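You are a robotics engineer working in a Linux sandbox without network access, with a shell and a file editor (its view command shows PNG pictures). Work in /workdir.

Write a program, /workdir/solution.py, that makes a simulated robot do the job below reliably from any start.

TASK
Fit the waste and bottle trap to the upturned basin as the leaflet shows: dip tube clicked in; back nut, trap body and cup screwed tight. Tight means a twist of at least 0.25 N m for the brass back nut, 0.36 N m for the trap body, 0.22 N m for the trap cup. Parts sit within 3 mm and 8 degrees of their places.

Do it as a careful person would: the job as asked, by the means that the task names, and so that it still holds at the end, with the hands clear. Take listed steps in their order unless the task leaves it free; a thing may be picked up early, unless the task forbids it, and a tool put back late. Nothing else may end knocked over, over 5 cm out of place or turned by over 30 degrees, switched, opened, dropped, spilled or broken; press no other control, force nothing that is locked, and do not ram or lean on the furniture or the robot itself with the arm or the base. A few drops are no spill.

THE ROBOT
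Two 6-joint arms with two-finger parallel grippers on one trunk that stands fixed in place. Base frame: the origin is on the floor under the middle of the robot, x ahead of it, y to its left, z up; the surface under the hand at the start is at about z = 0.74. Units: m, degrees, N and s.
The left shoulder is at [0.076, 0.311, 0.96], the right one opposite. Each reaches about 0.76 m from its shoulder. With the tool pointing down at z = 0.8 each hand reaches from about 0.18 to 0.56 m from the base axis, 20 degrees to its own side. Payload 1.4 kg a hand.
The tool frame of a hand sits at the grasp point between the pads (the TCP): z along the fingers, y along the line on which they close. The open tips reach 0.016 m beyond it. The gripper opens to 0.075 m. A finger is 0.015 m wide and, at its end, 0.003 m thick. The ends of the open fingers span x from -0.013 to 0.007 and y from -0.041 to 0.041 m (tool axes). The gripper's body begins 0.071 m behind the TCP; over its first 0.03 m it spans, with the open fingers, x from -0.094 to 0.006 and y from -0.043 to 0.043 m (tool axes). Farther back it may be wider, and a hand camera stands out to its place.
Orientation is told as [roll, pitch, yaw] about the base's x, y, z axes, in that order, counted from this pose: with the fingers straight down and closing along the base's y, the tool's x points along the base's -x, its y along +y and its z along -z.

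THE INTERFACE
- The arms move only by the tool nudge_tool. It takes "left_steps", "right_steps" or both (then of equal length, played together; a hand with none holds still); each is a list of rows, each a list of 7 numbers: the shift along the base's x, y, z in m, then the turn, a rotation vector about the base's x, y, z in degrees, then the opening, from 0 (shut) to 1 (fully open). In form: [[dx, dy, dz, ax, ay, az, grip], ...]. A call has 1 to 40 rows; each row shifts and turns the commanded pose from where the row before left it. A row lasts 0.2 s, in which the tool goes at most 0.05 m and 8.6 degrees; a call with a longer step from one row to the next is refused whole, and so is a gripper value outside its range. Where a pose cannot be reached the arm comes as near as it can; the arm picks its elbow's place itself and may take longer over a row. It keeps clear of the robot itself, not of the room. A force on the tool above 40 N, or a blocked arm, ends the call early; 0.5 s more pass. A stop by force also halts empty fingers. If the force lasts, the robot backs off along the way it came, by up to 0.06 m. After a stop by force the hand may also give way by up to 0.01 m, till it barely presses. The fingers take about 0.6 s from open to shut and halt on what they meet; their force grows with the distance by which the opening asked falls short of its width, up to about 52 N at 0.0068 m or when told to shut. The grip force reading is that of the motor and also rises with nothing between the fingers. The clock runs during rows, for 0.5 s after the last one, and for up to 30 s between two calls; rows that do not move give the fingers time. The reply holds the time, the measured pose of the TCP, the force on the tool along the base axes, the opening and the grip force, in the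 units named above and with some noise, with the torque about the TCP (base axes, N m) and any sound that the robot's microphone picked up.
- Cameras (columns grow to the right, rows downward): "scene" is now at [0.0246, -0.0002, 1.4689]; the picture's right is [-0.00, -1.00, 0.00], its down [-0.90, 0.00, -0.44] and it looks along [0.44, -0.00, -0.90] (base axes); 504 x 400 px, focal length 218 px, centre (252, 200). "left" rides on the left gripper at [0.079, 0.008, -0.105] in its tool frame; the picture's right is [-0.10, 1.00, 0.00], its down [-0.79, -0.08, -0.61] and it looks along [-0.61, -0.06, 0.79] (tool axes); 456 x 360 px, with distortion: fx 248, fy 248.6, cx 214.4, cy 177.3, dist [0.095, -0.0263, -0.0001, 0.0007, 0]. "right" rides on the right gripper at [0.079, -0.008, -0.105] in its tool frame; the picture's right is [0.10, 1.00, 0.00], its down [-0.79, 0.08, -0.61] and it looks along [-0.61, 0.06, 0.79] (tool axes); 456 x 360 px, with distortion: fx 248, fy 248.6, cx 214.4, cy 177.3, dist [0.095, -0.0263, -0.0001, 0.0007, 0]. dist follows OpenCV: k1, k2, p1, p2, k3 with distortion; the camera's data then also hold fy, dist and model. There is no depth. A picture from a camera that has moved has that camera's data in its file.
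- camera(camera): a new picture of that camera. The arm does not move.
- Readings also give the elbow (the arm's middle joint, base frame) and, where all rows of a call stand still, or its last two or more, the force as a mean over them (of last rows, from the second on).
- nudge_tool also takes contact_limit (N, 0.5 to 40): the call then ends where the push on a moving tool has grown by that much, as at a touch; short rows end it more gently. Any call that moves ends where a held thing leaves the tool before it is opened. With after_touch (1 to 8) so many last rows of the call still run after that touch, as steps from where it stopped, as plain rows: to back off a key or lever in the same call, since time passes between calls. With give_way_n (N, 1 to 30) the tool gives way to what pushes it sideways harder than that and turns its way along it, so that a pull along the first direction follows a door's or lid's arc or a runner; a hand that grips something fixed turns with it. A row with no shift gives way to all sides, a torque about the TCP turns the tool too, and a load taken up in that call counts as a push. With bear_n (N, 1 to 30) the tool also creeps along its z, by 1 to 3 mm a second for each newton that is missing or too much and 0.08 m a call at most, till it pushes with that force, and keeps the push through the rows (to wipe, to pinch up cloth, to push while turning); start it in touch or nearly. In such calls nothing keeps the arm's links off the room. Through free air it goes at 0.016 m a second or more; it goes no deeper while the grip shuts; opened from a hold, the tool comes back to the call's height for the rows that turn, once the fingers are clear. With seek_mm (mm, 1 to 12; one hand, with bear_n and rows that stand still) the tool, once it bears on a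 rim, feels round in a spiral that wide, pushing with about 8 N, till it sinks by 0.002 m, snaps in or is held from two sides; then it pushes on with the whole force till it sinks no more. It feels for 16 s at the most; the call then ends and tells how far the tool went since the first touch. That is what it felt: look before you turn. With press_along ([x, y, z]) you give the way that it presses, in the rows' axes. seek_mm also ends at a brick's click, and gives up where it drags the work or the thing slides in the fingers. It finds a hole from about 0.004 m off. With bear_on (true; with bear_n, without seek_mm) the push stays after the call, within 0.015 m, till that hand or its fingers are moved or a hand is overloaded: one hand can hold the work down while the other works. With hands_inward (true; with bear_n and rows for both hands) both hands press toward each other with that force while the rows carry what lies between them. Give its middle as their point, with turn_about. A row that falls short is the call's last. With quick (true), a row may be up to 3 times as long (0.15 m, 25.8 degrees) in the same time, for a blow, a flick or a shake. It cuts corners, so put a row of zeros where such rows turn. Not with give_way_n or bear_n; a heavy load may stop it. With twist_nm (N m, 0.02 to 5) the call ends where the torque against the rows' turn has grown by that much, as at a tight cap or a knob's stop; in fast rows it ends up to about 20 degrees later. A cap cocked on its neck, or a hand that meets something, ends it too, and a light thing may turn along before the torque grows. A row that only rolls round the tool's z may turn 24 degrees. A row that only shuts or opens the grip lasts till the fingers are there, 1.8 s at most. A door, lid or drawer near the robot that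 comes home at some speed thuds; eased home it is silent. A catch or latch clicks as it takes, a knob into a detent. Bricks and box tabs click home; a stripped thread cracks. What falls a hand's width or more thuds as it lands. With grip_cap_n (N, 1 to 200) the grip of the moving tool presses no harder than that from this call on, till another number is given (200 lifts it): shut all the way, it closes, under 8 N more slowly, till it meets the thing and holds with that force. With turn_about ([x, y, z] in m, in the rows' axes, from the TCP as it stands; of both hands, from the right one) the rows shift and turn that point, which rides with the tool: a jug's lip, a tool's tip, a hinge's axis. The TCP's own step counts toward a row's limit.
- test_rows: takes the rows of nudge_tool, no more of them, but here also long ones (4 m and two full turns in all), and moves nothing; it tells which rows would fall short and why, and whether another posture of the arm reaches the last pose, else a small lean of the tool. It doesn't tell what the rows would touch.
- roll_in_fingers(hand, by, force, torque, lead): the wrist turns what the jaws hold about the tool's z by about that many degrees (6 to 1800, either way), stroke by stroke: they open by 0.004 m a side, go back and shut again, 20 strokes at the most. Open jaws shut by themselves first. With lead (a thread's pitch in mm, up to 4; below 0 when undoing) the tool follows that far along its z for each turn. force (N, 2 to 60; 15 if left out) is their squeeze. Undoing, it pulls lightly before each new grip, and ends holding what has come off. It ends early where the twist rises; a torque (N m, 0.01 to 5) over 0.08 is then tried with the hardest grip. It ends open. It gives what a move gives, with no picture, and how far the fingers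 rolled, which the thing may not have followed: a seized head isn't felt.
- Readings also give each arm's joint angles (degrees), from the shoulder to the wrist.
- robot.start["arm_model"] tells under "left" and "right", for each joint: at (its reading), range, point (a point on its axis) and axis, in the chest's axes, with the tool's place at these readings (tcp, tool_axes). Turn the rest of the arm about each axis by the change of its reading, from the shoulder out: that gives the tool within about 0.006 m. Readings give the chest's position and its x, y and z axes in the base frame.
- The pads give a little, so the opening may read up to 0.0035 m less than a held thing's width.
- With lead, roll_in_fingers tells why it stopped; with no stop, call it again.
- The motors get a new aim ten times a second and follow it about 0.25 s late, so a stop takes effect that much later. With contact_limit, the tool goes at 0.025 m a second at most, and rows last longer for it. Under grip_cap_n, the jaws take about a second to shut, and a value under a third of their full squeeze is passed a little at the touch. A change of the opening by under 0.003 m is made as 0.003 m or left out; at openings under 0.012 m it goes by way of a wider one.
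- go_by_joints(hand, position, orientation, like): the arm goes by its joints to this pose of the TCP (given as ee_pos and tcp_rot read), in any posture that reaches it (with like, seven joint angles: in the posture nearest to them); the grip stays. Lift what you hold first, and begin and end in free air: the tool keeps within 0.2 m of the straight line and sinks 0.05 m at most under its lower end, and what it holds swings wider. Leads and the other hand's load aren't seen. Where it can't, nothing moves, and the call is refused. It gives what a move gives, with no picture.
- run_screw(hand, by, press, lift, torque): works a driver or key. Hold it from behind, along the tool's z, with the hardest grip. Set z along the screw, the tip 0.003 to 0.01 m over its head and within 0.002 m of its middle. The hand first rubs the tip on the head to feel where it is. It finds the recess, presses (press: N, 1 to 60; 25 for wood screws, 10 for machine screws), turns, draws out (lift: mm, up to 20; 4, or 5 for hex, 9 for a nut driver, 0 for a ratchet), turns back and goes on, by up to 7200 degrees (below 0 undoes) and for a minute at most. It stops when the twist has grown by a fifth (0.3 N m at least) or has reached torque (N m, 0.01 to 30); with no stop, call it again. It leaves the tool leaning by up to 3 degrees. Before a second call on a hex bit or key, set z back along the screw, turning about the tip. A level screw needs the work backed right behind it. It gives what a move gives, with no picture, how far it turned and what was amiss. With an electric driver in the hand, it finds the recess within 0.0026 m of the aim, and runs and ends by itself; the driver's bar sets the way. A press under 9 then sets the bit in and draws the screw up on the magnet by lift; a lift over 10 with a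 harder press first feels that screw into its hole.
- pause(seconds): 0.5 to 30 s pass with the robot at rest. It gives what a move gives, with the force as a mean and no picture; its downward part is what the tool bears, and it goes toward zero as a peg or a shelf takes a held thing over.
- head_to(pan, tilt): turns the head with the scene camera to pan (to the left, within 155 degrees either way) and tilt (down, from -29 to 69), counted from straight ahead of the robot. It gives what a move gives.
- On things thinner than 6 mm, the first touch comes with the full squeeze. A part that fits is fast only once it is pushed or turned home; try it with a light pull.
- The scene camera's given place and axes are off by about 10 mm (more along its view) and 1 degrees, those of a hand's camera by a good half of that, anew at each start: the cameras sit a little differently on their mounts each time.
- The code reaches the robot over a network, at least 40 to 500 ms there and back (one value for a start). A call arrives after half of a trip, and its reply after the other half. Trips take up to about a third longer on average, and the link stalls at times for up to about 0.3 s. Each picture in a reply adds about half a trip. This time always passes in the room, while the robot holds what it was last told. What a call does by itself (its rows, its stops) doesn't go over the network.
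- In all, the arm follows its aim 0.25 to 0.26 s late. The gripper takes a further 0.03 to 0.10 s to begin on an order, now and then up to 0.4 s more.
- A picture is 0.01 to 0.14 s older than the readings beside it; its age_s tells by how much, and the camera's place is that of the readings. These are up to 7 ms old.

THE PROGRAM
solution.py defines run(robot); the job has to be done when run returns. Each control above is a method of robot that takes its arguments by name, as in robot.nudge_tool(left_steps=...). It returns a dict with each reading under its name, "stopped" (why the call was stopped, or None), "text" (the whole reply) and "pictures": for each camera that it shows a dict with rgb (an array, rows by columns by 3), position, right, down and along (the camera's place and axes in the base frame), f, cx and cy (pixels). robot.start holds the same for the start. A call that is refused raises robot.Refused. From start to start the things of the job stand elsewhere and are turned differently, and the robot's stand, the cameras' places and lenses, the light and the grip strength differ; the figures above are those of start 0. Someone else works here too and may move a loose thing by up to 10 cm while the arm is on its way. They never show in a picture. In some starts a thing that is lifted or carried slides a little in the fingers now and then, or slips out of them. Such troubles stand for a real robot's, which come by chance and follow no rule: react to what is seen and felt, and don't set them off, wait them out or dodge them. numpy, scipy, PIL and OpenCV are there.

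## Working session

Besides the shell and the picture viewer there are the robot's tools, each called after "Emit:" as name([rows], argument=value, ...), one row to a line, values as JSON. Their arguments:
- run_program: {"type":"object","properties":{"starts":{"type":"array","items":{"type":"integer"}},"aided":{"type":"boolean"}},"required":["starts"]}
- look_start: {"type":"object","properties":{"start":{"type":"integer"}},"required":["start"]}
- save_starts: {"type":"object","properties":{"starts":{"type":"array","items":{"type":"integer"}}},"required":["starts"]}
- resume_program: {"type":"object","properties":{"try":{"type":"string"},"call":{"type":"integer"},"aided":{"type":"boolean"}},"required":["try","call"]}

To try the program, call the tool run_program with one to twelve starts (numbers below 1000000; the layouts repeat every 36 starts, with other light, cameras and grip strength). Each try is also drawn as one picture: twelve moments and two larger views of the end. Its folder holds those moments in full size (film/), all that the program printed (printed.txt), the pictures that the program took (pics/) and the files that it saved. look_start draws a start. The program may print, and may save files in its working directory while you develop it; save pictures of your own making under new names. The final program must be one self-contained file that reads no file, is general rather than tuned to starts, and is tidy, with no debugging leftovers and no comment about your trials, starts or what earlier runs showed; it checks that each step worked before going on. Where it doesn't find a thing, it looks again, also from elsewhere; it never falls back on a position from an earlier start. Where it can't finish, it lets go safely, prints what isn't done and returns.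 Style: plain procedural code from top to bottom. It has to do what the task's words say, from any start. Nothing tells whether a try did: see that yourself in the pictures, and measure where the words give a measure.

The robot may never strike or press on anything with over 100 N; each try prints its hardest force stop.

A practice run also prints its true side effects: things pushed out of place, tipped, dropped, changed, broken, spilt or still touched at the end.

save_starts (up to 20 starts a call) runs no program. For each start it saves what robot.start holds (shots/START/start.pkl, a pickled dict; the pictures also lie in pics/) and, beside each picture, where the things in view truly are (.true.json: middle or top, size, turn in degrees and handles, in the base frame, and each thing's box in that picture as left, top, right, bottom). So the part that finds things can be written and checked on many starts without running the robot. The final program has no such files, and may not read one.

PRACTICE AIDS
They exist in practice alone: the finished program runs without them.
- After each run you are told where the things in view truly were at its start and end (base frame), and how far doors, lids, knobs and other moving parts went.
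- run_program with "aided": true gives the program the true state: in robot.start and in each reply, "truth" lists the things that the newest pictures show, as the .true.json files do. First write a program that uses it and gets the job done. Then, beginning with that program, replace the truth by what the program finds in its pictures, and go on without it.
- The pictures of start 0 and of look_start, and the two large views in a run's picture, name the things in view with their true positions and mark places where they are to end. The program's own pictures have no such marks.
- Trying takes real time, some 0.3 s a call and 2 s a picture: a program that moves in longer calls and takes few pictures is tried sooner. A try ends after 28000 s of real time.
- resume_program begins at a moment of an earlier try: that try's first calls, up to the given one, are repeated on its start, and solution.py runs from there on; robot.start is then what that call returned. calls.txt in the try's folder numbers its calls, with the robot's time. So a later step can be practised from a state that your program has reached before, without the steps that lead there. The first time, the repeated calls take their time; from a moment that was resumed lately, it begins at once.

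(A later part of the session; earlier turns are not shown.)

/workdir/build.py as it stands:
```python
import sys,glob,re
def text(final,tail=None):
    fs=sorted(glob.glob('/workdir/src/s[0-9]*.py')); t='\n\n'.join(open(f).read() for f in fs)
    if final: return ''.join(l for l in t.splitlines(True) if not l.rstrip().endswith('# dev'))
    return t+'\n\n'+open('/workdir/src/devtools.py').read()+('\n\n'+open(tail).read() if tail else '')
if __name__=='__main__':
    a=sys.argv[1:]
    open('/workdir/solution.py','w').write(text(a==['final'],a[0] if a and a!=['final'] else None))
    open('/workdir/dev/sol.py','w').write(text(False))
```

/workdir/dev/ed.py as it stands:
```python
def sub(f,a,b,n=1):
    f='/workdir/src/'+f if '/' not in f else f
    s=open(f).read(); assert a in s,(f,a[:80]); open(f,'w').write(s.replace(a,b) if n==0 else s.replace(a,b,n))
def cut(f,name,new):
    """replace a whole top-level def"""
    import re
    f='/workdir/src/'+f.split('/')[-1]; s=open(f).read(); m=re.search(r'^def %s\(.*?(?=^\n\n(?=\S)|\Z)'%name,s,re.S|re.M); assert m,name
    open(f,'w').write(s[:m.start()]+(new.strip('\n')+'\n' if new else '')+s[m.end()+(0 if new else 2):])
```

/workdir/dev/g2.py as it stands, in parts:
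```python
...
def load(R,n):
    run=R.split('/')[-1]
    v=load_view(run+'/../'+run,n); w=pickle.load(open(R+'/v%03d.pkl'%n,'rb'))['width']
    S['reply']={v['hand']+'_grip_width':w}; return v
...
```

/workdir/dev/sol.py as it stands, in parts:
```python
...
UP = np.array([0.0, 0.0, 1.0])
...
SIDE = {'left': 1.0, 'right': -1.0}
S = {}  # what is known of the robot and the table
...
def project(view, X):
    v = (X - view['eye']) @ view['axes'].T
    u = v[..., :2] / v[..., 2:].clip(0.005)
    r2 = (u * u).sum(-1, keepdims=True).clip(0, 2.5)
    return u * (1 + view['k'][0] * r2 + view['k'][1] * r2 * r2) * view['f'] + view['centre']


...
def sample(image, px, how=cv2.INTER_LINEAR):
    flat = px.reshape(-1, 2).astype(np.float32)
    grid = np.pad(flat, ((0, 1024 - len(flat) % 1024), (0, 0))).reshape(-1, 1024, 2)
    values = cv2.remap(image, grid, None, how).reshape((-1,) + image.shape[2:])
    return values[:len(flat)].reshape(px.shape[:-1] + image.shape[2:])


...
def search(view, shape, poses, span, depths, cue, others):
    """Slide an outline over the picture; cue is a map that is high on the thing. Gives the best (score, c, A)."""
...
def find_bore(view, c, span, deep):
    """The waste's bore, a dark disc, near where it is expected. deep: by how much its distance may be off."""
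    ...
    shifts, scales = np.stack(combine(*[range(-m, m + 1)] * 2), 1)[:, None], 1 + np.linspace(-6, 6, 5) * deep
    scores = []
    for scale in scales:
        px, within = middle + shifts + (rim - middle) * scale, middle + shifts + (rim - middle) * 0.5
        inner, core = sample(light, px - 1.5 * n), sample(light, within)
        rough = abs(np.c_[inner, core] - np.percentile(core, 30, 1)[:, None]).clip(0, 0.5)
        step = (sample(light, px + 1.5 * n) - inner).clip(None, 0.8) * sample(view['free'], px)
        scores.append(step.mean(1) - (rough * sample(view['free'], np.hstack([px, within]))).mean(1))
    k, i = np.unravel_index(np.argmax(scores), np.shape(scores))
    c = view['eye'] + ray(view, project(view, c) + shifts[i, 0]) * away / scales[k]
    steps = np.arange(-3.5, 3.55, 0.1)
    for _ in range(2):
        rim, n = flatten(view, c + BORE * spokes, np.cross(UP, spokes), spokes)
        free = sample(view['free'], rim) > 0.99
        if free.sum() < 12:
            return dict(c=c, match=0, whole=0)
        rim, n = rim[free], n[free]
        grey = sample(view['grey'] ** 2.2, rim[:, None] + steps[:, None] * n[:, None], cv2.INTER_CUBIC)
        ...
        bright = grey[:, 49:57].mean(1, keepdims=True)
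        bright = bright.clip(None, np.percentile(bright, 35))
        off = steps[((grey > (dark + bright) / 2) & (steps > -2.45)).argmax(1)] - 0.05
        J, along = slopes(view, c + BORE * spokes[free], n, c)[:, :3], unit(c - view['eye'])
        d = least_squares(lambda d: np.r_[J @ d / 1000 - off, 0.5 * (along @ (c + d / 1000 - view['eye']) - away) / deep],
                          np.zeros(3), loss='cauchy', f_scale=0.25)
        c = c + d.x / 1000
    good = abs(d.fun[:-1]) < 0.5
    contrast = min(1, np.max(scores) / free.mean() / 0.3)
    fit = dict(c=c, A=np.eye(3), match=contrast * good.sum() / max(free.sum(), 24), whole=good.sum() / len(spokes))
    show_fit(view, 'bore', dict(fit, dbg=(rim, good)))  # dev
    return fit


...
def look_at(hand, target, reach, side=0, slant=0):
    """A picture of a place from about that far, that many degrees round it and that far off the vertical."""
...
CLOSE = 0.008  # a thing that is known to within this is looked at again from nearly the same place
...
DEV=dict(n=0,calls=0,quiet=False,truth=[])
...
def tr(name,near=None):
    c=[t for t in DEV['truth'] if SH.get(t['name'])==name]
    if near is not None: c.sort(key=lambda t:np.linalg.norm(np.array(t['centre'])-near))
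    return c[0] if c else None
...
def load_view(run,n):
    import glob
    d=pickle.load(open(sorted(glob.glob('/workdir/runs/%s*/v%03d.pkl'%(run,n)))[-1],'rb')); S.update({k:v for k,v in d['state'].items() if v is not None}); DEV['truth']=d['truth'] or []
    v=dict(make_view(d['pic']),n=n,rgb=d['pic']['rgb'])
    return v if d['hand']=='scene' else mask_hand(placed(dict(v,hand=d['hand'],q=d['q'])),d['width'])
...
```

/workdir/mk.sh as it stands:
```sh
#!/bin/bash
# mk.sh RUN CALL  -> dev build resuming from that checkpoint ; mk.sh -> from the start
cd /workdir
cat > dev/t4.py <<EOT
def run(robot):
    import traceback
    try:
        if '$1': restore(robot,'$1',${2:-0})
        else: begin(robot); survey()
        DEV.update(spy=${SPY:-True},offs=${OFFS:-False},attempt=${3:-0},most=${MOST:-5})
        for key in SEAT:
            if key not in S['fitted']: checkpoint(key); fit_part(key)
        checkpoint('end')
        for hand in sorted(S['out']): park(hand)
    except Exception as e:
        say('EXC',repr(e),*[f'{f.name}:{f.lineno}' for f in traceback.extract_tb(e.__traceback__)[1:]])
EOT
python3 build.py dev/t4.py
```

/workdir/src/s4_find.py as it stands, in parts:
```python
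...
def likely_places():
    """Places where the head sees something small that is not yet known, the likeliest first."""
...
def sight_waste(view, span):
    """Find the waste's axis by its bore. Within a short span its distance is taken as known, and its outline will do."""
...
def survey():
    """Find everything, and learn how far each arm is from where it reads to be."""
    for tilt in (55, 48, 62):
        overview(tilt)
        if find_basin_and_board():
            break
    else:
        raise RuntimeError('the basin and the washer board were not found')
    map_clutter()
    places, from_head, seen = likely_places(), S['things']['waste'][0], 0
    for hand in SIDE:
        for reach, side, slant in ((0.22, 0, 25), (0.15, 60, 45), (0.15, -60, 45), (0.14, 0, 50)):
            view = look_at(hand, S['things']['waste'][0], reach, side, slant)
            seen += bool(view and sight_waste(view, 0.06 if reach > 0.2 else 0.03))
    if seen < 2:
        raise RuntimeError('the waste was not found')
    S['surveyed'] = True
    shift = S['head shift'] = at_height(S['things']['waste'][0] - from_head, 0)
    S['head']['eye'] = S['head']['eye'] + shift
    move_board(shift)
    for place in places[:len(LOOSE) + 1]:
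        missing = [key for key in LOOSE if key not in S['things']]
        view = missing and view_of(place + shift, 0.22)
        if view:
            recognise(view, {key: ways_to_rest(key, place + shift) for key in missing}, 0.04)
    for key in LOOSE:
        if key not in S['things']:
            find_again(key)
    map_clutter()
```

```bash
cd /workdir; cat src/s3_room.py; cat src/devtools.py
```

```text
# ---------------------------------------------------------------- room for the arm

CELL = 0.004
GRID = np.stack(np.meshgrid(np.arange(0.1, 0.86, CELL), np.arange(-0.86, 0.86, CELL), [TABLE], indexing='ij'), -1)[:, :, 0]
BLADE = [(16, -6, 7, 3), (12, -8, 7, 3), (8, -12, 7, 3.5), (0, -19, 7, 4.5), (-8, -24, 7, 5.5), (-16, -29, 7, 6.5),
         (-30, -38, 8, 11), (-44, -50, 9, 15), (-58, -62, 10, 18)]  # a finger in mm: z, from x, to x, thickness
BALLS = ([(x, y, z, 14) for x in (-80, -56, -32, -8) for y in (-32, -11, 11, 32) for z in (-85, -100)]
         + [(-93, y, z, 4) for y in (-42, 0, 42) for z in (-73, -100)]
         + [(-44, 0, -125, 42), (-44, 0, -166, 42), (40, 0, -118, 18), (76, 8, -120, 22), (76, -8, -120, 22)])
HULL = np.array([(0, 0, 0, 20), (71, 0, -120, 24), (-44, 0, -60, 68), (-44, 0, -166, 54), (-44, 30, -90, 34),
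                 (-44, -30, -90, 34)]) / 1000
FOLDED = np.radians([0, -10, 100, 80, 90, 0])
BOARD = np.array([0.125, 0.092])  # half its length and width
ROW, RAIL = 0.046, 0.011  # a row of washers from the board's middle, a rail from its row's middle


def finger_points(opening):
    """Points on the fingers: x, y, z, radius."""
    return np.array([(x, side * (opening * 500 + y), z, 0) for z, x0, x1, thickness in BLADE
                     for x in np.linspace(x0, x1, 4) for y in (0, thickness) for side in (1, -1)]) / 1000


def hand_points(opening):
    """The fingers' points, and balls that fill the gripper and its camera."""
    return np.vstack([finger_points(opening), np.array(BALLS) / 1000])


def part_points(name, c, A):
    """Small balls on a part's outside."""
    a = np.arange(8) * np.pi / 4
    rims = [s['origin'] + np.c_[r * np.cos(a), r * np.sin(a), 0 * a + z] @ s['axes'].T for s in SHAPE[name]
            for r in [s['P'][:, 0].max()] for z in np.linspace(s['P'][:, 1].min(), s['P'][:, 1].max(), 3)]
    X = c + np.concatenate(rims) @ A.T
    return np.c_[X, np.full(len(X), 0.002)]


def load_points(hand):
    """The hand as it is now, with what it holds."""
    points = hand_points(width(hand))
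    if hand in S['held']:
        key, c, A = S['held'][hand]
        points = np.vstack([points, part_points(kind(key), c, A)])
    return points


def in_room(points, p, R):
    return p[..., None, :] + points[:, :3] @ np.swapaxes(R, -1, -2)


def on_grid(values, X):
    i, j = [((X[..., k] - GRID[0, 0, k]) / CELL + 0.5).astype(int).clip(0, GRID.shape[k] - 1) for k in (0, 1)]
    return values[i, j]


def gap_to_ground(X):
    """Distance from the table, the washer board and its rails."""
    c, A = S['board']
    along, across, height = np.moveaxis(abs((X - c) @ A), -1, 0)
    board = np.maximum(np.maximum(along - BOARD[0], across - BOARD[1]), height - 0.006)
    rails = np.maximum(np.maximum(along - BOARD[0], abs(abs(across - ROW) - RAIL) - 0.0028), height - 0.014)
    return np.minimum(X[..., 2] - TABLE, np.minimum(board, rails))


def gap_to_plate(X):
    """Distance from the plate that carries the arms."""
    return np.linalg.norm(np.stack([X[..., 0] - 0.166, abs(X[..., 1]) - 0.432, abs(X[..., 2] - 0.84) - 0.0185], -1).clip(0), axis=-1)


def gap_to_things(X, skip=()):
    """Distance from the known parts, from everything else that stands on the table, and from the plate."""
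    gap = np.min([gap_to_plate(X), *[np.hypot(on_grid(away, X), (X[..., 2] - top).clip(0)) for away, top in S['clutter']]], 0)
    for key, (c, A) in S['things'].items():
        near = apart(X, c) < (0.24 if key == 'basin' else 0.18)
        if key not in skip and near.any():
            gap[near] = np.minimum(gap[near], distance(SHAPE[kind(key)], c, A, X[near]))
    return gap


def room(hand, qs, points, skip=()):
    """Clearance of the given points of the hand, and of the forearm, in each posture."""
    X = in_room(points, *true_pose(hand, qs))
    elbow, wrist, _ = arm_points(hand, qs + joint_error(qs, S['errors'][hand]))
    forearm = np.stack([elbow + (wrist - elbow) * u for u in (0.4, 0.6, 0.8, 1)], -2)
    X, radii = np.concatenate([X, forearm], -2), np.r_[points[:, 3], [0.04] * 4]
    return (gap_to_things(X, skip) - radii).min(-1), (gap_to_ground(X) - radii).min(-1)


def clear_of_trunk(hand, q):
    """Whether the robot, going by its readings, finds the hand clear of the plate and of its own arm's foot."""
    X = in_room(HULL, *forward(hand, q))
    gap = np.minimum(gap_to_plate(X), apart(X, SHOULDER[hand]) - 0.065) - HULL[:, 3]
    return (gap.min(-1) > 0.009) & (-SIDE[hand] * q[..., 0] < np.radians(75))


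def ease(hand, p, R):
    """Degrees of joint travel in hand at a pose; below zero where it cannot be taken."""
    q = solve(hand, p, R)
    return np.where(clear_of_trunk(hand, q), margin(q), np.minimum(margin(q), -1))


def way_to(hand, q1):
    """Postures that lead to q1, with the arm raised or drawn in as far as it takes to clear everything."""
    q0, points, best = joints(hand), load_points(hand), (-np.inf, None)
    for drawn in (0, 0.4, 0.8):
        for raised in np.radians([0, 6, 12, 20, 30, 42, 56]):
            over = [q + drawn * (FOLDED - q) * [0, 1, 1, 1, 0, 0] for q in (q0, q1)]
            corners = [q0, *[np.r_[q[0], max(q[1] - raised, min(q[1], -0.6)), q[2:]] for q in over], q1]
            legs = [np.linspace(a, b, int(np.degrees(abs(b - a).max()) / 2) + 2) for a, b in zip(corners, corners[1:])]
            qs = np.vstack(legs)
            gaps = np.minimum(*room(hand, qs, points))
            gone = np.degrees(np.r_[0, np.cumsum(abs(np.diff(qs, axis=0)).max(1))])
            need = np.minimum(0.03, np.minimum(gaps[0] + gone * 0.001, gaps[-1] + (gone[-1] - gone) * 0.001) - 0.002)
            short = (gaps - need).clip(None, 0)
            score = short.min() + 0.1 * short.sum() - 0.002 * (~clear_of_trunk(hand, qs)).sum() - raised * 1e-4 - drawn * 2e-4
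            if score > best[0]:
                best = score, np.vstack([np.vstack([leg[3::3], leg[-1:]]) for leg in legs])
            if score > -0.001:
                return best[1]
    say('   way score %.3f' % best[0]) if best[0] < -0.005 else None  # dev
    return best[1]


def travel(hand, q):
    """Swing an arm to a posture, once the other one is out of the way."""
    for other in S['out'] - {hand}:
        park(other)
    S['out'].add(hand)
    for _ in range(2):
        if follow(hand, way_to(hand, q)) or not S['reply']['stopped']:
            return
    raise RuntimeError(f'the {hand} arm is held up')


def move_to(hand, p, R):
    travel(hand, solve(hand, p, R))


def park(hand):
    follow(hand, way_to(hand, FOLDED + np.radians([65 * SIDE[hand], 0, 0, 0, 0, 0])))
    S['out'].discard(hand)


def look_at(hand, target, reach, side=0, slant=0):
    """A picture of a place from about that far, that many degrees round it and that far off the vertical."""
    gaze = unit(np.array([-0.25, 0.45, 0.93] if hand in S['held'] else [-0.37, 0, 0.93]))
    turns, tilts, reaches = combine(np.arange(-90, 91, 15), np.arange(-30, 56, 5), [reach, reach + 0.04])
    R = tilted(bearing(hand, target) + turns, tilts)
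    eye = target - reaches[:, None] * (R @ gaze)
    p = eye - R @ S['mount'][hand][0]
    free, gaps = ease(hand, p, R), np.minimum(*room(hand, solve(hand, p, R), load_points(hand)))
    sight = target + (eye - target)[:, None] * np.linspace(0.2, 0.8, 7)[:, None]
    hidden = distance(SHAPE['basin'], *S['things']['basin'], sight).min(1) < 0.02
    cost = (abs(lean_of(R @ gaze) - slant) + 0.3 * abs(turns - side) + 200 * (reaches - reach) + 30 * hidden
            + 3 * (8 - free).clip(0) + 2000 * (0.035 - gaps).clip(0))
    cost[(free < 2) | (gaps < 0.01)] = np.inf
    if np.isinf(cost.min()):
        return None
    move_to(hand, p[cost.argmin()], R[cost.argmin()])
    return look(hand)
import pickle,os,time
np.set_printoptions(precision=4,suppress=True,linewidth=170)
DEV=dict(n=0,calls=0,quiet=False,truth=[])
SH={'upturned steel basin':'basin','brass back nut':'nut','grey overflow collar':'collar','trap body':'body','grey dip tube':'tube','trap cup':'cup','white plastic washer':'white','small red washer':'red','blue sealing ring':'blue','thick rubber washer':'rubber','washer board':'board'}
def say(*a):
    if DEV['quiet']=='print': print(*a)
    elif not DEV['quiet']:
        with open('log.txt','a') as f: print(*a,file=f)
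def mm(v): return '['+' '.join('%.1f'%x for x in np.ravel(v)*1e3)+']'
STD=('stops so far','t:','left_','right_','chest','head pan','left joints','right joints')
def note(r):
    if DEV.get('dump'):
        with open('replies.pkl','ab') as f: pickle.dump(({h:(S['sent'][h],joints(h),r[h+'_contact_force'],r[h+'_wrist_torque']) for h in SIDE},r['stopped']),f)
    DEV['calls']+=1; x=' | '.join(l for l in r['text'].split('\n') if l and not l.startswith(STD))
    if x not in('','done','ok'): say('   !! c%d'%DEV['calls'],x.replace('; the commanded pose is now the measured one','').replace('the torque grew by the amount asked','twist')[:200])
def keep_picture(view,reply):
    DEV['n']+=1; DEV['calls']+=1; view['n']=DEV['n']; h=view.get('hand','scene')
    if 'truth' in reply: DEV['truth']=reply['truth']
    pickle.dump(dict(pic=reply['pictures'][h],truth=reply.get('truth'),tag='',hand=h,q=view.get('q'),width=width(h) if h in SIDE else 0,state={k:S.get(k) for k in('mount','errors','things','held','board','axis','fitted')}),open('v%03d.pkl'%DEV['n'],'wb'))
def show_fit(view,name,fit):
    if DEV['quiet']: return
    with open('fits.pkl','ab') as f: pickle.dump((view['n'],name,fit['c'],fit['A'],fit['match'],*fit['dbg']),f)
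def tr(name,near=None):
    c=[t for t in DEV['truth'] if SH.get(t['name'])==name]
    if near is not None: c.sort(key=lambda t:np.linalg.norm(np.array(t['centre'])-near))
    return c[0] if c else None
def true_rel(name,z):
    b=tr('basin')
    if b is None: return ''
    t=tr(name,np.r_[b['centre'][:2],z])
    return '' if t is None else '{%s t%d y%d}'%(' '.join('%.0f'%x for x in (np.array(t['centre'])-np.array(b['centre'])*[1,1,0])*1e3),t['tilt'],t['yaw'])
def checkpoint(tag):
    say('== %s call %d t%.0f'%(tag,DEV['calls'],S['reply']['t']),time.strftime('%H:%M'),'cpu %.0f'%time.process_time()); pickle.dump(({k:v for k,v in S.items() if k!='robot'},dict(DEV)),open('state_%d.pkl'%DEV['calls'],'wb'))
def restore(robot,run,call):
    import glob
    s,d=pickle.load(open(sorted(glob.glob('/workdir/runs/%s*/state_%d.pkl'%(run,call)))[-1],'rb')); S.update(s,robot=robot); S.setdefault('failed',[]); S.setdefault('mirages',[]); S.setdefault('trail',{k:[S['lost at']] if S.get('lost at') is not None else [] for k in SEAT}); S.setdefault('adrift',set(SIDE)); S.setdefault('sent',{h:forward(h,q) for h,q in S.get('aim',{}).items()}); DEV.update(d,n=0)
def load_view(run,n):
    import glob
    d=pickle.load(open(sorted(glob.glob('/workdir/runs/%s*/v%03d.pkl'%(run,n)))[-1],'rb')); S.update({k:v for k,v in d['state'].items() if v is not None}); DEV['truth']=d['truth'] or []
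    v=dict(make_view(d['pic']),n=n,rgb=d['pic']['rgb'])
    return v if d['hand']=='scene' else mask_hand(placed(dict(v,hand=d['hand'],q=d['q'])),d['width'])
def true_off(key):
    name=kind(key)
    if key not in S['things']: return ''
    c,A=S['things'][key]; m=middle_of(name,c,A)+A[:,0]*dict(collar=0.0115,body=0.0145).get(name,0); t=tr(name,m)
    return '' if t is None else '{off %s y%d/%d}'%(' '.join('%.0f'%x for x in (m-t['centre'])*1e3),t['yaw'],yaw_of(A[:,2 if is_lying(name,A) else 0]))
def spy(hand,tag,name=None):
    if not DEV['truth'] or not DEV.get('spy'): return
    look(hand); name=name or kind(S['held'][hand][0]); z=held_pose(hand)[0][2] if hand in S['held'] else 0.87
    say('    spy',DEV['n'],tag,true_rel(name,z),'foot %.1f'%(z*1e3))
def dump(name,x):
    if not DEV['quiet']:
        with open(name+'.pkl','ab') as f: pickle.dump(x,f)
def undump(run,name):
    import glob
    out=[]
    for fn in sorted(glob.glob('/workdir/runs/%s*/%s.pkl'%(run,name))):
        with open(fn,'rb') as f:
            while True:
                try: out.append(pickle.load(f))
                except EOFError: break
    return out
def where(e):
    import traceback
    return repr(e)+' '+' '.join(f'{f.name}:{f.lineno}' for f in traceback.extract_tb(e.__traceback__)[1:])
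def dev_stop(): raise InterruptedError('too many troubles')
```

View /workdir/dev/z.png

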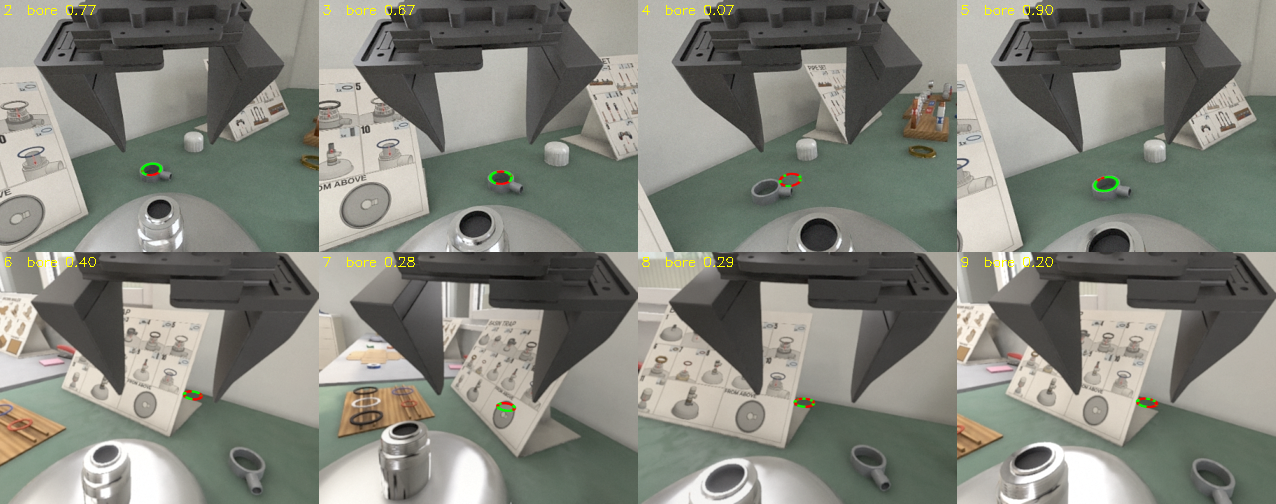

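```bash
cd /workdir/dev; cat > g1.py <<'E'
from sol import *
import glob,sys,re
for R in sorted(glob.glob('/workdir/runs/0[78][0-9]_*')):
    try:
        d=pickle.load(open(R+'/v001.pkl','rb'))
    except Exception as e: continue
    if d['hand']!='scene' or not d['truth']: continue
    L=open(R+'/log.txt').read()
    m=re.search(r'basin \[(\S+) (\S+)',L)
    if not m: continue
    t=[t for t in d['truth'] if t['name'].startswith('upturned')][0]
    b=[t for t in d['truth'] if t['name'].startswith('washer board')][0]
    m2=re.search(r'board \[(\S+) (\S+)',L)
    print(R[-11:], (np.array([float(m[1]),float(m[2])])-np.array(t['centre'][:2])*1e3).round(), (np.array([float(m2[1]),float(m2[2])])-np.array(b['centre'][:2])*1e3).round(), np.round(t['centre'][:2],2))
E
python3 g1.py | awk '!s[$2 $3 $4]++' | tail -40; cd ..; python3 dev/show.py 082_start23 1 1.6 0 1
```

```text
Traceback (most recent call last):
  File "/workdir/dev/g1.py", line 12, in <module>
    b=[t for t in d['truth'] if t['name'].startswith('washer board')][0]
      ~~~~~~~~~~~~~~~~~~~~~~~~~~~~~~~~~~~~~~~~~~~~~~~~~~~~~~~~~~~~~~~^^^
IndexError: list index out of range
```

View /workdir/dev/z.png

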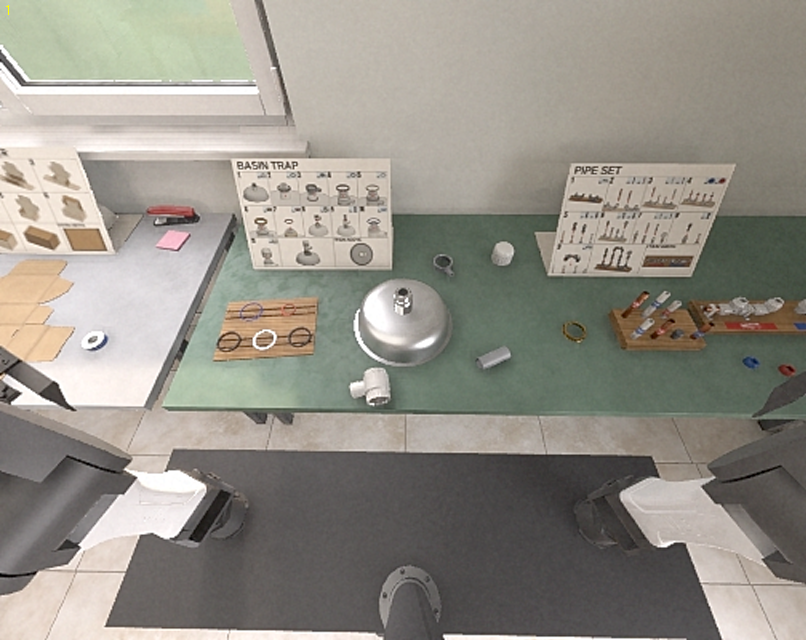

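```bash
cd /workdir/dev; sed -i '/washer board/d; /m2=/d' g1.py; sed -i "s/, (np.array(\[float(m2.*round(), np.round/, np.round/" g1.py; python3 g1.py | awk '!s[$2 $3 $4]++' | tail -40 | tr '\n' ';'
```

```text
/072_start0 [  2. -19.] [0.42 0.04];/072_start2 [16. -5.] [ 0.48 -0.02];/072_start4 [12. -8.] [ 0.62 -0.15];/072_start6 [4. 4.] [0.48 0.14];078_start12 [ 5. 17.] [0.47 0.05];078_start13 [22. 11.] [0.47 0.08];/078_start8 [0. 5.] [ 0.42 -0.03];/078_start9 [ 2. 22.] [0.43 0.09];081_start10 [9. 4.] [ 0.37 -0.02];081_start11 [ 7. -8.] [0.37 0.03];081_start14 [21. 10.] [ 0.44 -0.01];081_start15 [-5.  3.] [0.41 0.05];081_start16 [13. -5.] [0.47 0.01];081_start17 [21. 12.] [0.51 0.14];081_start19 [10. 18.] [0.53 0.09];081_start20 [5. 9.] [0.42 0.05];082_start18 [ 6. 17.] [0.47 0.06];082_start21 [16. 10.] [0.48 0.09];082_start22 [21.  3.] [0.36 0.15];082_start23 [ 38. -18.] [0.52 0.02];082_start24 [6. 2.] [0.41 0.03];082_start25 [12. -4.] [0.42 0.09];082_start26 [11. -4.] [0.47 0.02];082_start27 [-2.  8.] [0.49 0.03];082_start29 [ 7. 18.] [0.42 0.04];082_start30 [14. -4.] [ 0.43 -0.06];082_start31 [39.  5.] [0.42 0.08];082_start32 [ 0. 22.] [0.38 0.09];
```

```bash
cd /workdir; python3 - <<'E'
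import sys; sys.path.insert(0,'dev')
from ed import *
sub('s2_vision.py','''    k, i = np.unravel_index(np.argmax(scores), np.shape(scores))
    c = view['eye'] + ray''','''    around = project(view, c + 0.05 * spokes[::2] - UP * 0.062) + shifts
    green = (sample(view['warm'] + view['cool'], around) < -0.16).mean(1)
    k, i = np.unravel_index(np.argmax(scores - 0.4 * green * (span > CLOSE)), np.shape(scores))
    c = view['eye'] + ray''')
sub('s2_vision.py',"contrast = min(1, np.max(scores) / free.mean() / 0.3)","contrast = min(1, scores[k][i] / free.mean() / 0.3)")
E
grep -n "sol.py" build.py; ./mk.sh; cd dev; cat > g2.py <<'E'
from sol import *
import glob,sys,re
DEV['quiet']=True
seen=set()
for R in sorted(glob.glob('/workdir/runs/0[78][0-9]_*'))[::-1]:
    n=R.split('_start')[1]
    if n in seen or not os.path.exists(R+'/v009.pkl') or 'basin [' not in open(R+'/log.txt').read(): continue
    seen.add(n)
    out=[]
    for k in (2,6):
        v=load_view(R.split('/')[-1],k)
        t=tr('basin')
        if t is None: out.append('none'); continue
        c0=S['things']['waste'][0]
        for span in (0.06,0.11):
            t0=time.time(); f=find_bore(v,c0,span,0.02)
            out.append('%.2f %s'%(f['match'],' '.join('%.0f'%x for x in (f['c']-np.r_[t['centre'][:2],.872])*1e3)))
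    print(n,' | '.join(out),'%.1f'%(time.time()-t0))
E
timeout 280 python3 g2.py
```

```text
9:    open('/workdir/dev/sol.py','w').write(text(False))
32 0.75 0 -16 9 | 0.75 0 -16 9 | 0.96 0 -5 1 | 0.96 0 -5 1 1.2
31 0.73 -2 10 6 | 0.73 -2 10 6 | 0.90 1 3 14 | 0.90 1 3 14 1.0
30 1.00 1 0 1 | 1.00 1 0 1 | 1.00 0 -7 -7 | 1.00 0 -7 -7 1.1
29 1.00 -4 -7 2 | 1.00 -4 -7 2 | 0.85 1 21 11 | 0.85 1 21 11 1.3
27 0.94 1 -9 9 | 0.94 1 -9 9 | 0.85 8 2 -8 | 0.85 8 2 -8 1.0
26 1.00 -2 -3 2 | 1.00 -2 -3 2 | 0.92 4 14 9 | 0.92 4 14 9 1.0
25 1.00 3 0 -2 | 1.00 3 0 -2 | 0.96 3 8 10 | 0.96 3 8 10 1.2
24 1.00 -2 -12 5 | 1.00 -2 -12 5 | 0.81 1 -12 -5 | 0.81 1 -12 -5 1.2
23 0.77 52 -22 0 | 0.77 52 -22 0 | 0.59 106 34 7 | 0.48 26 32 -40 1.0
22 0.88 -3 -10 16 | 0.88 -3 -10 16 | 1.00 6 12 -0 | 1.00 6 12 -0 1.0
21 1.00 1 10 -11 | 1.00 1 10 -11 | 0.71 -0 21 15 | 0.71 -0 21 15 1.1
18 1.00 8 10 -8 | 1.00 8 10 -8 | 0.98 3 19 6 | 0.98 3 19 6 1.0
20 1.00 4 5 -4 | 1.00 4 5 -4 | 0.88 -6 4 10 | 0.88 -6 4 10 1.3
19 0.96 3 -4 8 | 0.96 3 -4 8 | 0.92 9 7 -3 | 0.92 9 7 -3 1.3
17 0.73 9 -4 9 | 0.73 9 -4 9 | 0.81 20 14 -24 | 0.81 20 14 -24 1.1
16 0.92 7 14 -7 | 0.92 7 14 -7 | 1.00 -2 -2 -1 | 1.00 -2 -2 -1 1.1
15 1.00 2 3 1 | 1.00 2 3 1 | 0.96 -1 19 6 | 0.96 -1 19 6 1.2
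14 1.00 -2 -4 3 | 1.00 -2 -4 3 | 1.00 3 4 -1 | 1.00 3 4 -1 1.2
11 1.00 4 12 -1 | 1.00 4 12 -1 | 1.00 1 7 -1 | 1.00 1 7 -1 1.3
10 1.00 -0 -1 2 | 1.00 -0 -1 2 | 1.00 3 -0 -2 | 1.00 3 -0 -2 1.1
9 1.00 1 4 -2 | 1.00 1 4 -2 | 0.88 -1 -11 -1 | 0.88 -1 -11 -1 1.1
8 0.98 3 -8 6 | 0.98 3 -8 6 | 1.00 2 3 -4 | 1.00 2 3 -4 1.3
13 1.00 5 -4 3 | 1.00 5 -4 3 | 1.00 -1 6 6 | 1.00 -1 6 6 1.2
12 0.98 -1 -11 10 | 0.98 -1 -11 10 | 1.00 5 7 4 | 1.00 5 7 4 1.3
6 0.85 8 -14 14 | 0.85 8 -14 14 | 0.67 14 -4 -14 | 0.67 14 -4 -14 1.2
4 0.75 5 -4 4 | 0.75 5 -4 4 | 1.00 4 5 4 | 1.00 4 5 4 1.4
2 1.00 -0 -3 3 | 1.00 -0 -3 3 | 0.98 -2 8 8 | 0.98 -2 8 8 1.1
0 0.67 7 -14 7 | 0.67 7 -14 7 | 0.96 1 -1 8 | 0.96 1 -1 8 1.3
```

```bash
cd /workdir; python3 - <<'E'
import sys; sys.path.insert(0,'dev')
from ed import *
sub('s2_vision.py','''    around = project(view, c + 0.05 * spokes[::2] - UP * 0.062) + shifts
''','''    around = project(view, c + np.vstack([0.018 * spokes[::2] - UP * 0.003, 0.045 * spokes[::4] - UP * 0.062])) + shifts
''')
sub('s2_vision.py','scores - 0.4 * green','scores - 0.6 * green')
E
./mk.sh; cd dev; sed -i 's/for span in (0.06,0.11)/for span in (0.1,)/' g2.py; timeout 280 python3 g2.py | cut -d' ' -f1-10 | tr '\n' ';'
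```

```text
32 0.75 0 -16 9 | 0.96 0 -5 1;31 0.73 -2 10 6 | 0.90 1 3 14;30 1.00 1 0 1 | 1.00 0 -7 -7;29 1.00 -4 -7 2 | 0.85 1 21 11;27 0.94 1 -9 9 | 0.85 8 2 -8;26 1.00 -2 -3 2 | 0.92 4 14 9;25 1.00 3 0 -2 | 0.96 3 8 10;24 1.00 -2 -12 5 | 0.81 1 -12 -5;23 0.90 -0 2 -6 | 0.48 26 32 -40;22 0.88 -3 -10 16 | 1.00 6 12 -0;21 1.00 1 10 -11 | 0.71 -0 21 15;18 1.00 8 10 -8 | 0.98 3 19 6;20 1.00 4 5 -4 | 0.88 -6 4 10;19 0.96 3 -4 8 | 0.92 9 7 -3;17 0.73 9 -4 9 | 0.81 20 14 -24;16 0.92 7 14 -7 | 1.00 -2 -2 -1;15 1.00 2 3 1 | 0.96 -1 19 6;14 1.00 -2 -4 3 | 1.00 3 4 -1;11 1.00 4 12 -1 | 1.00 1 7 -1;10 1.00 -0 -1 2 | 1.00 3 -0 -2;9 1.00 1 4 -2 | 0.88 -1 -11 -1;8 0.98 3 -8 6 | 1.00 2 3 -4;13 1.00 5 -4 3 | 1.00 -1 6 6;12 0.98 -1 -11 10 | 1.00 5 7 4;6 0.85 8 -14 14 | 0.67 14 -4 -14;4 0.75 5 -4 4 | 1.00 4 5 4;2 1.00 -0 -3 3 | 0.98 -2 8 8;0 0.67 7 -14 7 | 0.96 1 -1 8;
```

```bash
cd /workdir; python3 - <<'E'
import sys; sys.path.insert(0,'dev')
from ed import *
sub('s4_find.py','''    places, from_head, seen = likely_places(), S['things']['waste'][0], 0
    for hand in SIDE:
        for reach, side, slant in ((0.22, 0, 25), (0.15, 60, 45), (0.15, -60, 45), (0.14, 0, 50)):
            view = look_at(hand, S['things']['waste'][0], reach, side, slant)
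            seen += bool(view and sight_waste(view, 0.06 if reach > 0.2 else 0.03))
    if seen < 2:
''','''    places, from_head, seen = likely_places(), S['things']['waste'][0], []
    for hand in SIDE:
        for reach, side, slant in ((0.22, 0, 25), (0.15, 60, 45), (0.15, -60, 45), (0.14, 0, 50)):
            view = look_at(hand, S['things']['waste'][0], reach, side, slant)
            if view and sight_waste(view, 0.03 if hand in seen else 0.06 if seen else 0.4 * reach):
                seen.append(hand)
    if len(seen) < 2:
''')
E
cat src/s6_handle.py
```

```text
# ---------------------------------------------------------------- taking and putting down

def held_shape(hand):
    name = kind(S['held'][hand][0])
    oval = name in SQUEEZED and width(hand) < ACROSS[name] - 0.005
    flat = (width(hand) + (-0.0006 if name == 'red' else 0.0005)) / ACROSS[name] if oval else 1
    return [dict(s, oval=np.array([1, flat, 1])) for s in SHAPE[name]]


def held_pose(hand):
    (p, R), (_, c, A) = pose(hand), S['held'][hand]
    return p + R @ c, R @ A


def is_threaded(hand):
    """Whether a ring is held that is already round the stack."""
    key, c = S['held'][hand][0], held_pose(hand)[0]
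    return key in STEP and width(hand) > 0.054 and apart(c, on_axis(0)) < 0.015 and c[2] < on_axis(TOP[key] - 0.004)[2]


def fit_held(view, hand, deep):
    """Fit the held part in the tool's axes: near where it was, then as it may have slid or tipped between the pads."""
    (key, c, A), p, R = S['held'][hand], view['p'], view['R']
    own, pad = dict(view, eye=(view['eye'] - p) @ R, axes=view['axes'] @ R), np.array([0, 0, 0.01])
    others = [(shape, (c1 - p) @ R, R.T @ A1) for shape, c1, A1 in stack() if apart(c1, p) < 0.05]
    searches = [[((0, -3.5, 3.5), 0.006, deep)], [((-8, 8, -16, 16), 0.006, 0.0015)],
                [((0, -12, 12, -25, 25, -40, 40), 0.018, 0.012), ((0, -3.5, 3.5), 0.005, 0.004)],
                [((-55, 55, -70, 70, -85, 85), 0.018, 0.012), ((0, -3.5, 3.5), 0.005, 0.004)]]
    name, fit = kind(key), dict(match=0, c=c, A=A)
    for steps in searches[:3 + (name in DROOP)]:
        new = dict(c=c, A=A)
        for tips, span, deep in steps:
            poses = [(pad + Y @ (new['c'] - pad), Y @ new['A']) for Y in turn(np.radians(tips)[:, None] * [0, 1, 0])]
            new = locate(own, name, poses, span, ([0.004, 0.0008, 0.004], [1.5, 5, 3], deep), others, held_shape(hand))
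        change = angle_between(new['A'][:, 2], A[:, 2]) / 200 + 8 * np.linalg.norm(new['c'] - c)
        between = abs(new['c'][1] - c[1]) < (0.008 if name in DROOP else 0.004)
        if between and new['match'] > max(fit['match'] + 0.02 + 0.04 * len(steps[1:]), min(0.5, 0.28 + change)):
            fit = new
        if fit['match'] > 0.5:
            break
    return dict(fit, seen=fit['match'] > 0.3 and colour_fits(own, name, fit))


def check_held(hand, view=None, deep=0.0007):
    """See how the part sits in the fingers. Gives by how many degrees it has tipped in them."""
    key, c, A = S['held'][hand]
    view = view or look(hand)
    fit = fit_held(view, hand, deep)
    tipped = angle_between(fit['A'][:, 2], A[:, 2])
    say('  held', view['n'], '%.2f' % fit['match'], mm(fit['c'] - c), 'tip %.1f w %.1f' % (tipped, width(hand) * 1e3), '' if fit['seen'] else 'unseen')  # dev
    if width(hand) < S['across'] - 0.006 and not (fit['seen'] and kind(key) in SQUEEZED):
        S['trail'][key].append(held_pose(hand)[0])
        del S['held'][hand]
        raise RuntimeError(f'the {key} slipped out of the fingers')
    if fit['seen']:
        S['held'][hand] = key, fit['c'], fit['A']
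        S['trail'][key][-1:] = [held_pose(hand)[0]]
    return tipped * fit['seen']


def squeeze_for(name):
    """The opening that holds a soft ring: narrower each time it has been left behind."""
    return SQUEEZED[name] - (0.0007 if name == 'blue' else 0.0012) * np.clip(len(S['failed']) - 1, 0, 3)


def close_on(hand, key, across, least=0.0):
    """Shut the fingers on a part, and note how it is held."""
    name, (p, R) = kind(key), pose(hand)
    opening = max(squeeze_for(name), least) if name in SQUEEZED else 0
    if name == 'blue':  # only a slow grip stops exactly, and the fingers must still pass the tube
        set_grip(hand, opening + 0.009)
        set_grip(hand, opening, 4, 7)
    reached = squeeze(hand, opening, FORCE[name]) if opening else set_grip(hand, 0, FORCE[name], 6)
    if min(abs(reached - across), abs(reached - (opening or across))) > 0.0045:
        say('  bad width', width(hand))  # dev
        set_grip(hand, opening_for(across))
        return False
    c, A = S['things'].pop(key)
    S['trail'][key] = [c, c]
    if name in SQUEEZED:
        A = A @ yawed(yaw_of(A.T @ R[:, 1]) - 90)
    S['held'][hand], S['across'] = (key, (c - p) @ R, R.T @ A), across
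    return True


def let_go(hand, rise):
    key = S['held'][hand][0]
    S['things'][key] = held_pose(hand)
    del S['held'][hand]
    set_grip(hand, opening_for(S['across']))
    S['touched'] += 1
    if rise:
        lift(hand, rise)


def reach_down(key, grasp):
    """How far the open fingers reach below the top of a part that they are about to grasp."""
    fingers = in_room(finger_points(opening_for(grasp['across'])), *tool_at(grasp['hold'], *S['things'][key]))
    return part_points(kind(key), *S['things'][key])[:, 2].max() - fingers[:, 2].min()


def doubt(key):
    """Forget a part's pose. What has twice been taken for it in vain is not believed again."""
    place = S['things'].pop(key)[0]
    S['mirages'].append(place)
    S['trail'][key].append(place)


def reach_over(key):
    """Plan a move and bring the hand over the part, till the part is seen where the plan took it to be."""
    shunned = dict.fromkeys(SIDE, 0)
    for _ in range(6):
        if key not in S['things']:
            find_again(key)
        grasp, place = plan_move(key, shunned)
        if not grasp:
            doubt(key)
            raise RuntimeError(f'the {key} is out of reach')
        hand, (c, A) = grasp['hand'], grasp['part']
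        shunned = {other: 10 * (other != hand) for other in SIDE}  # each hand sees the part a little elsewhere
        S['things'][key], S['visit'] = (c, A), S['visit'] + 1
        S['grip'][hand] = opening_for(grasp['across']) / OPEN
        p, R = tool_at(grasp['hold'], c, A)
        planned = posture_cost(hand, p, R)
        hover = p + at_height(unit(at_height(R[:, 0], 0)) * np.array([0.025, 0.012, 0])[:, None], max(0.045, reach_down(key, grasp) + 0.03))
        free = np.minimum(ease(hand, hover, np.tile(R, (3, 1, 1))) / 3, gap_to_plate(hover + R @ S['mount'][hand][0]) / 0.06)
        move_to(hand, hover[free.clip(None, 1).argmax()], R)
        if not sight(look(hand), key, 0.03):
            doubt(key)
        elif (apart(S['things'][key][0], c) < 0.012 and np.linalg.norm(turn_of(S['things'][key][1] @ A.T)) < 0.2
              and posture_cost(hand, *tool_at(grasp['hold'], *S['things'][key])) < planned + 6):
            return grasp, place
    raise RuntimeError(f'the {key} does not stay where it is seen')


def pick(key, grasp, stay):
    """Grasp a part and lift it; with stay, a ring that hangs on the stack is kept there."""
    hand, name, straight = grasp['hand'], kind(key), reach_down(key, grasp)
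    p, R = tool_at(grasp['hold'], *S['things'][key])
    bias = stroke(hand, p + UP * max(0.015, straight + 0.005), R, p, np.clip(straight - 0.015, 0, 0.012))
    if not sight(look(hand), key, 0.01):
        lift(hand, 0.04)
        raise RuntimeError(f'the {key} is no longer under the hand')
    p, R = tool_at(grasp['hold'], *S['things'][key])
    fingers = in_room(finger_points(grasp['across']), p, R)
    touch = min(gap_to_ground(fingers).min(), distance(SHAPE['basin'], *S['things']['basin'], fingers).min()) < 0.0015
    S['failed'].append(R)
    for higher in (0, 0.0025):
        if come_to(hand, p + UP * (0.003 * touch + higher), R, p, straight, 0.6 * bias, 0.0014) > 0.004:
            lift(hand, 0.05)
            raise RuntimeError(f'the hand does not get down to the {key}')
        if touch:
            spiral(hand, 0, 0.0045)
        if close_on(hand, key, grasp['across'], 0 if touch else PAST_RAILS):
            break
    else:
        lift(hand, 0.05)
        raise RuntimeError(f'the fingers missed the {key}')
    _, c, A = S['held'][hand]
    S['held'][hand] = key, c + [0, grasp['hold'][0][1] - c[1], 0], A
    if stay and is_threaded(hand):
        return
    if key in THREAD_START and apart(p + R @ c, on_axis(0)) < 0.006 and is_fast(hand):
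        leave_on_thread(hand, np.clip((p + R @ c - on_axis(0))[2], SEAT[key], THREAD_START[key]))
        raise RuntimeError(f'the {key} is on its thread already')
    if name == 'red' and not touch:
        go(hand, p + UP * 0.009, R, step=0.005, rest=0)
        squeeze(hand, squeeze_for(name), FORCE[name])
    if 0.025 < apart(p + R @ c, on_axis(0)) < 0.06 and lean_of((R @ A)[:, 2]) > 20:  # it may hang on the collar's spigot
        p = p + 0.02 * unit(at_height(p + R @ c - on_axis(0), 0.02))
        go(hand, p, R, step=0.005, rest=0)
    over_stack = (TOP[key] + 0.02 - (p + R @ c)[2]) * (apart(p, on_axis(0)) < 0.05)
    go(hand, p + UP * max(0.05, over_stack), R, step=0.007)
    check_held(hand, deep=0.0015)
    S['failed'].pop()


def put_down(hand, c, A):
    key = S['held'][hand][0]
    p, R = tool_at(S['held'][hand][1:], c, A)
    move_to(hand, p + UP * 0.045, R)
    check_held(hand)
    p, R = tool_at(S['held'][hand][1:], c, A)
    come_to(hand, p + UP * 0.004, R, c, 0, 0.6 * stroke(hand, p + UP * 0.016, R, c), 0.0025)
    spiral(hand, 0, 0.0055)
    let_go(hand, 0.05)
    S['things'][key] = laid_flat(kind(key), *S['things'][key])


def set_aside(hand):
    """Put what a hand holds down on a free spot."""
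    key, c, A = S['held'][hand]
    if kind(key) in ('tube', 'cup'):
        A = A @ yawed(yaw_of(-A[2]) - 90)
    S['held'][hand], S['things'][key] = (key, c, A), (held_pose(hand)[0], np.eye(3))
    _, grasp, *place = plan_shift(key, [dict(hand=hand, cost=0, across=S['across'], hold=(c, A))])
    del S['things'][key]
    if not grasp:
        raise RuntimeError(f'there is no room to put the {key} down')
    put_down(hand, *place)


def sits_firmly(hand):
    """Whether a part is still deep and straight enough in the fingers to be fitted."""
    key, c, A = S['held'][hand]
    height, tips = HEIGHT[kind(key)], ((finger_points(width(hand))[:, :3] - c) @ A[:, 2]).min()
    return height - tips > min(0.005, height / 2) and fitting_cost(hand, key, (c, A)) < 100


def take(key):
    """Get a part into a hand that can fit it, standing it up or passing it over on the way. Gives that hand."""
    for _ in range(5):
        grasp, place = reach_over(key)
        pick(key, grasp, not place)
        if not place:
            return grasp['hand']
        put_down(grasp['hand'], *place)
    raise RuntimeError(f'no good grasp of the {key} was found')


def without_known(view):
    covered = np.max([shadow(view, SHAPE[kind(key)], *S['things'][key]) for key in S['things'] if key != 'basin'], 0)
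    return dict(view, free=view['free'] * (1 - cv2.dilate(covered, np.ones((5, 5)))))


def look_for(key, place):
    place = at_height(place, level_at(place))
    view = view_of(place, 0.28)
    ways = ways_to_fall if any(apart(place, lost) < 0.25 for lost in S['trail'][key]) else ways_to_rest
    return view and recognise(without_known(view), {key: ways(kind(key), place)}, 0.1)


def look_on_basin(key):
    """Look whether a part hangs on the stack, leans on it or lies beside it."""
    beside = ways_to_fall(kind(key), on_axis(SEAT['first rubber']))
    for hand in nearer_hands(on_axis(0)):
        for reach, side, slant in ((0.17, 50, 45), (0.17, -45, 45), (0.22, 0, 10)):
            view = look_at(hand, on_axis(TOP[key] - 0.025), reach, side, slant)
            if view and (recognise(view, {key: ways_to_hang(key)}, 0.025, stack())
                         or recognise(without_known(view), {key: beside}, 0.09)):
                return True
    return False


def find_again(key):
    """Look for a part where it was last seen or lost, then where the head sees something, then everywhere."""
    say(' find again', key, *[mm(p) for p in S['trail'][key][::-1][:4]])  # dev
    S['visit'] += 1
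    trail, axis = [], on_axis(TABLE)
    for place in reversed(S['trail'][key]):
        if all(apart(place, other) > 0.06 for other in trail):
            trail.append(place)
    on_basin = [apart(place, axis) < 0.12 for place in trail[:4]]
    for place, there in zip(trail, on_basin):
        if look_on_basin(key) if there else look_for(key, follow_board(place) if level_at(place) == RAIL_TOP else place):
            return
    overview()
    beside = list(axis + 0.17 * yawed(np.arange(0, 360, 60))[..., 0]) * any(on_basin)
    everywhere = sorted(GRID[25:150:35, 60:-60:40].reshape(-1, 3), key=lambda p: apart(p, (trail + [axis])[0]))
    if not any(look_for(key, place) for place in likely_places()[:4] + beside + everywhere) and not look_on_basin(key):
        raise RuntimeError(f'the {key} was not found')
```

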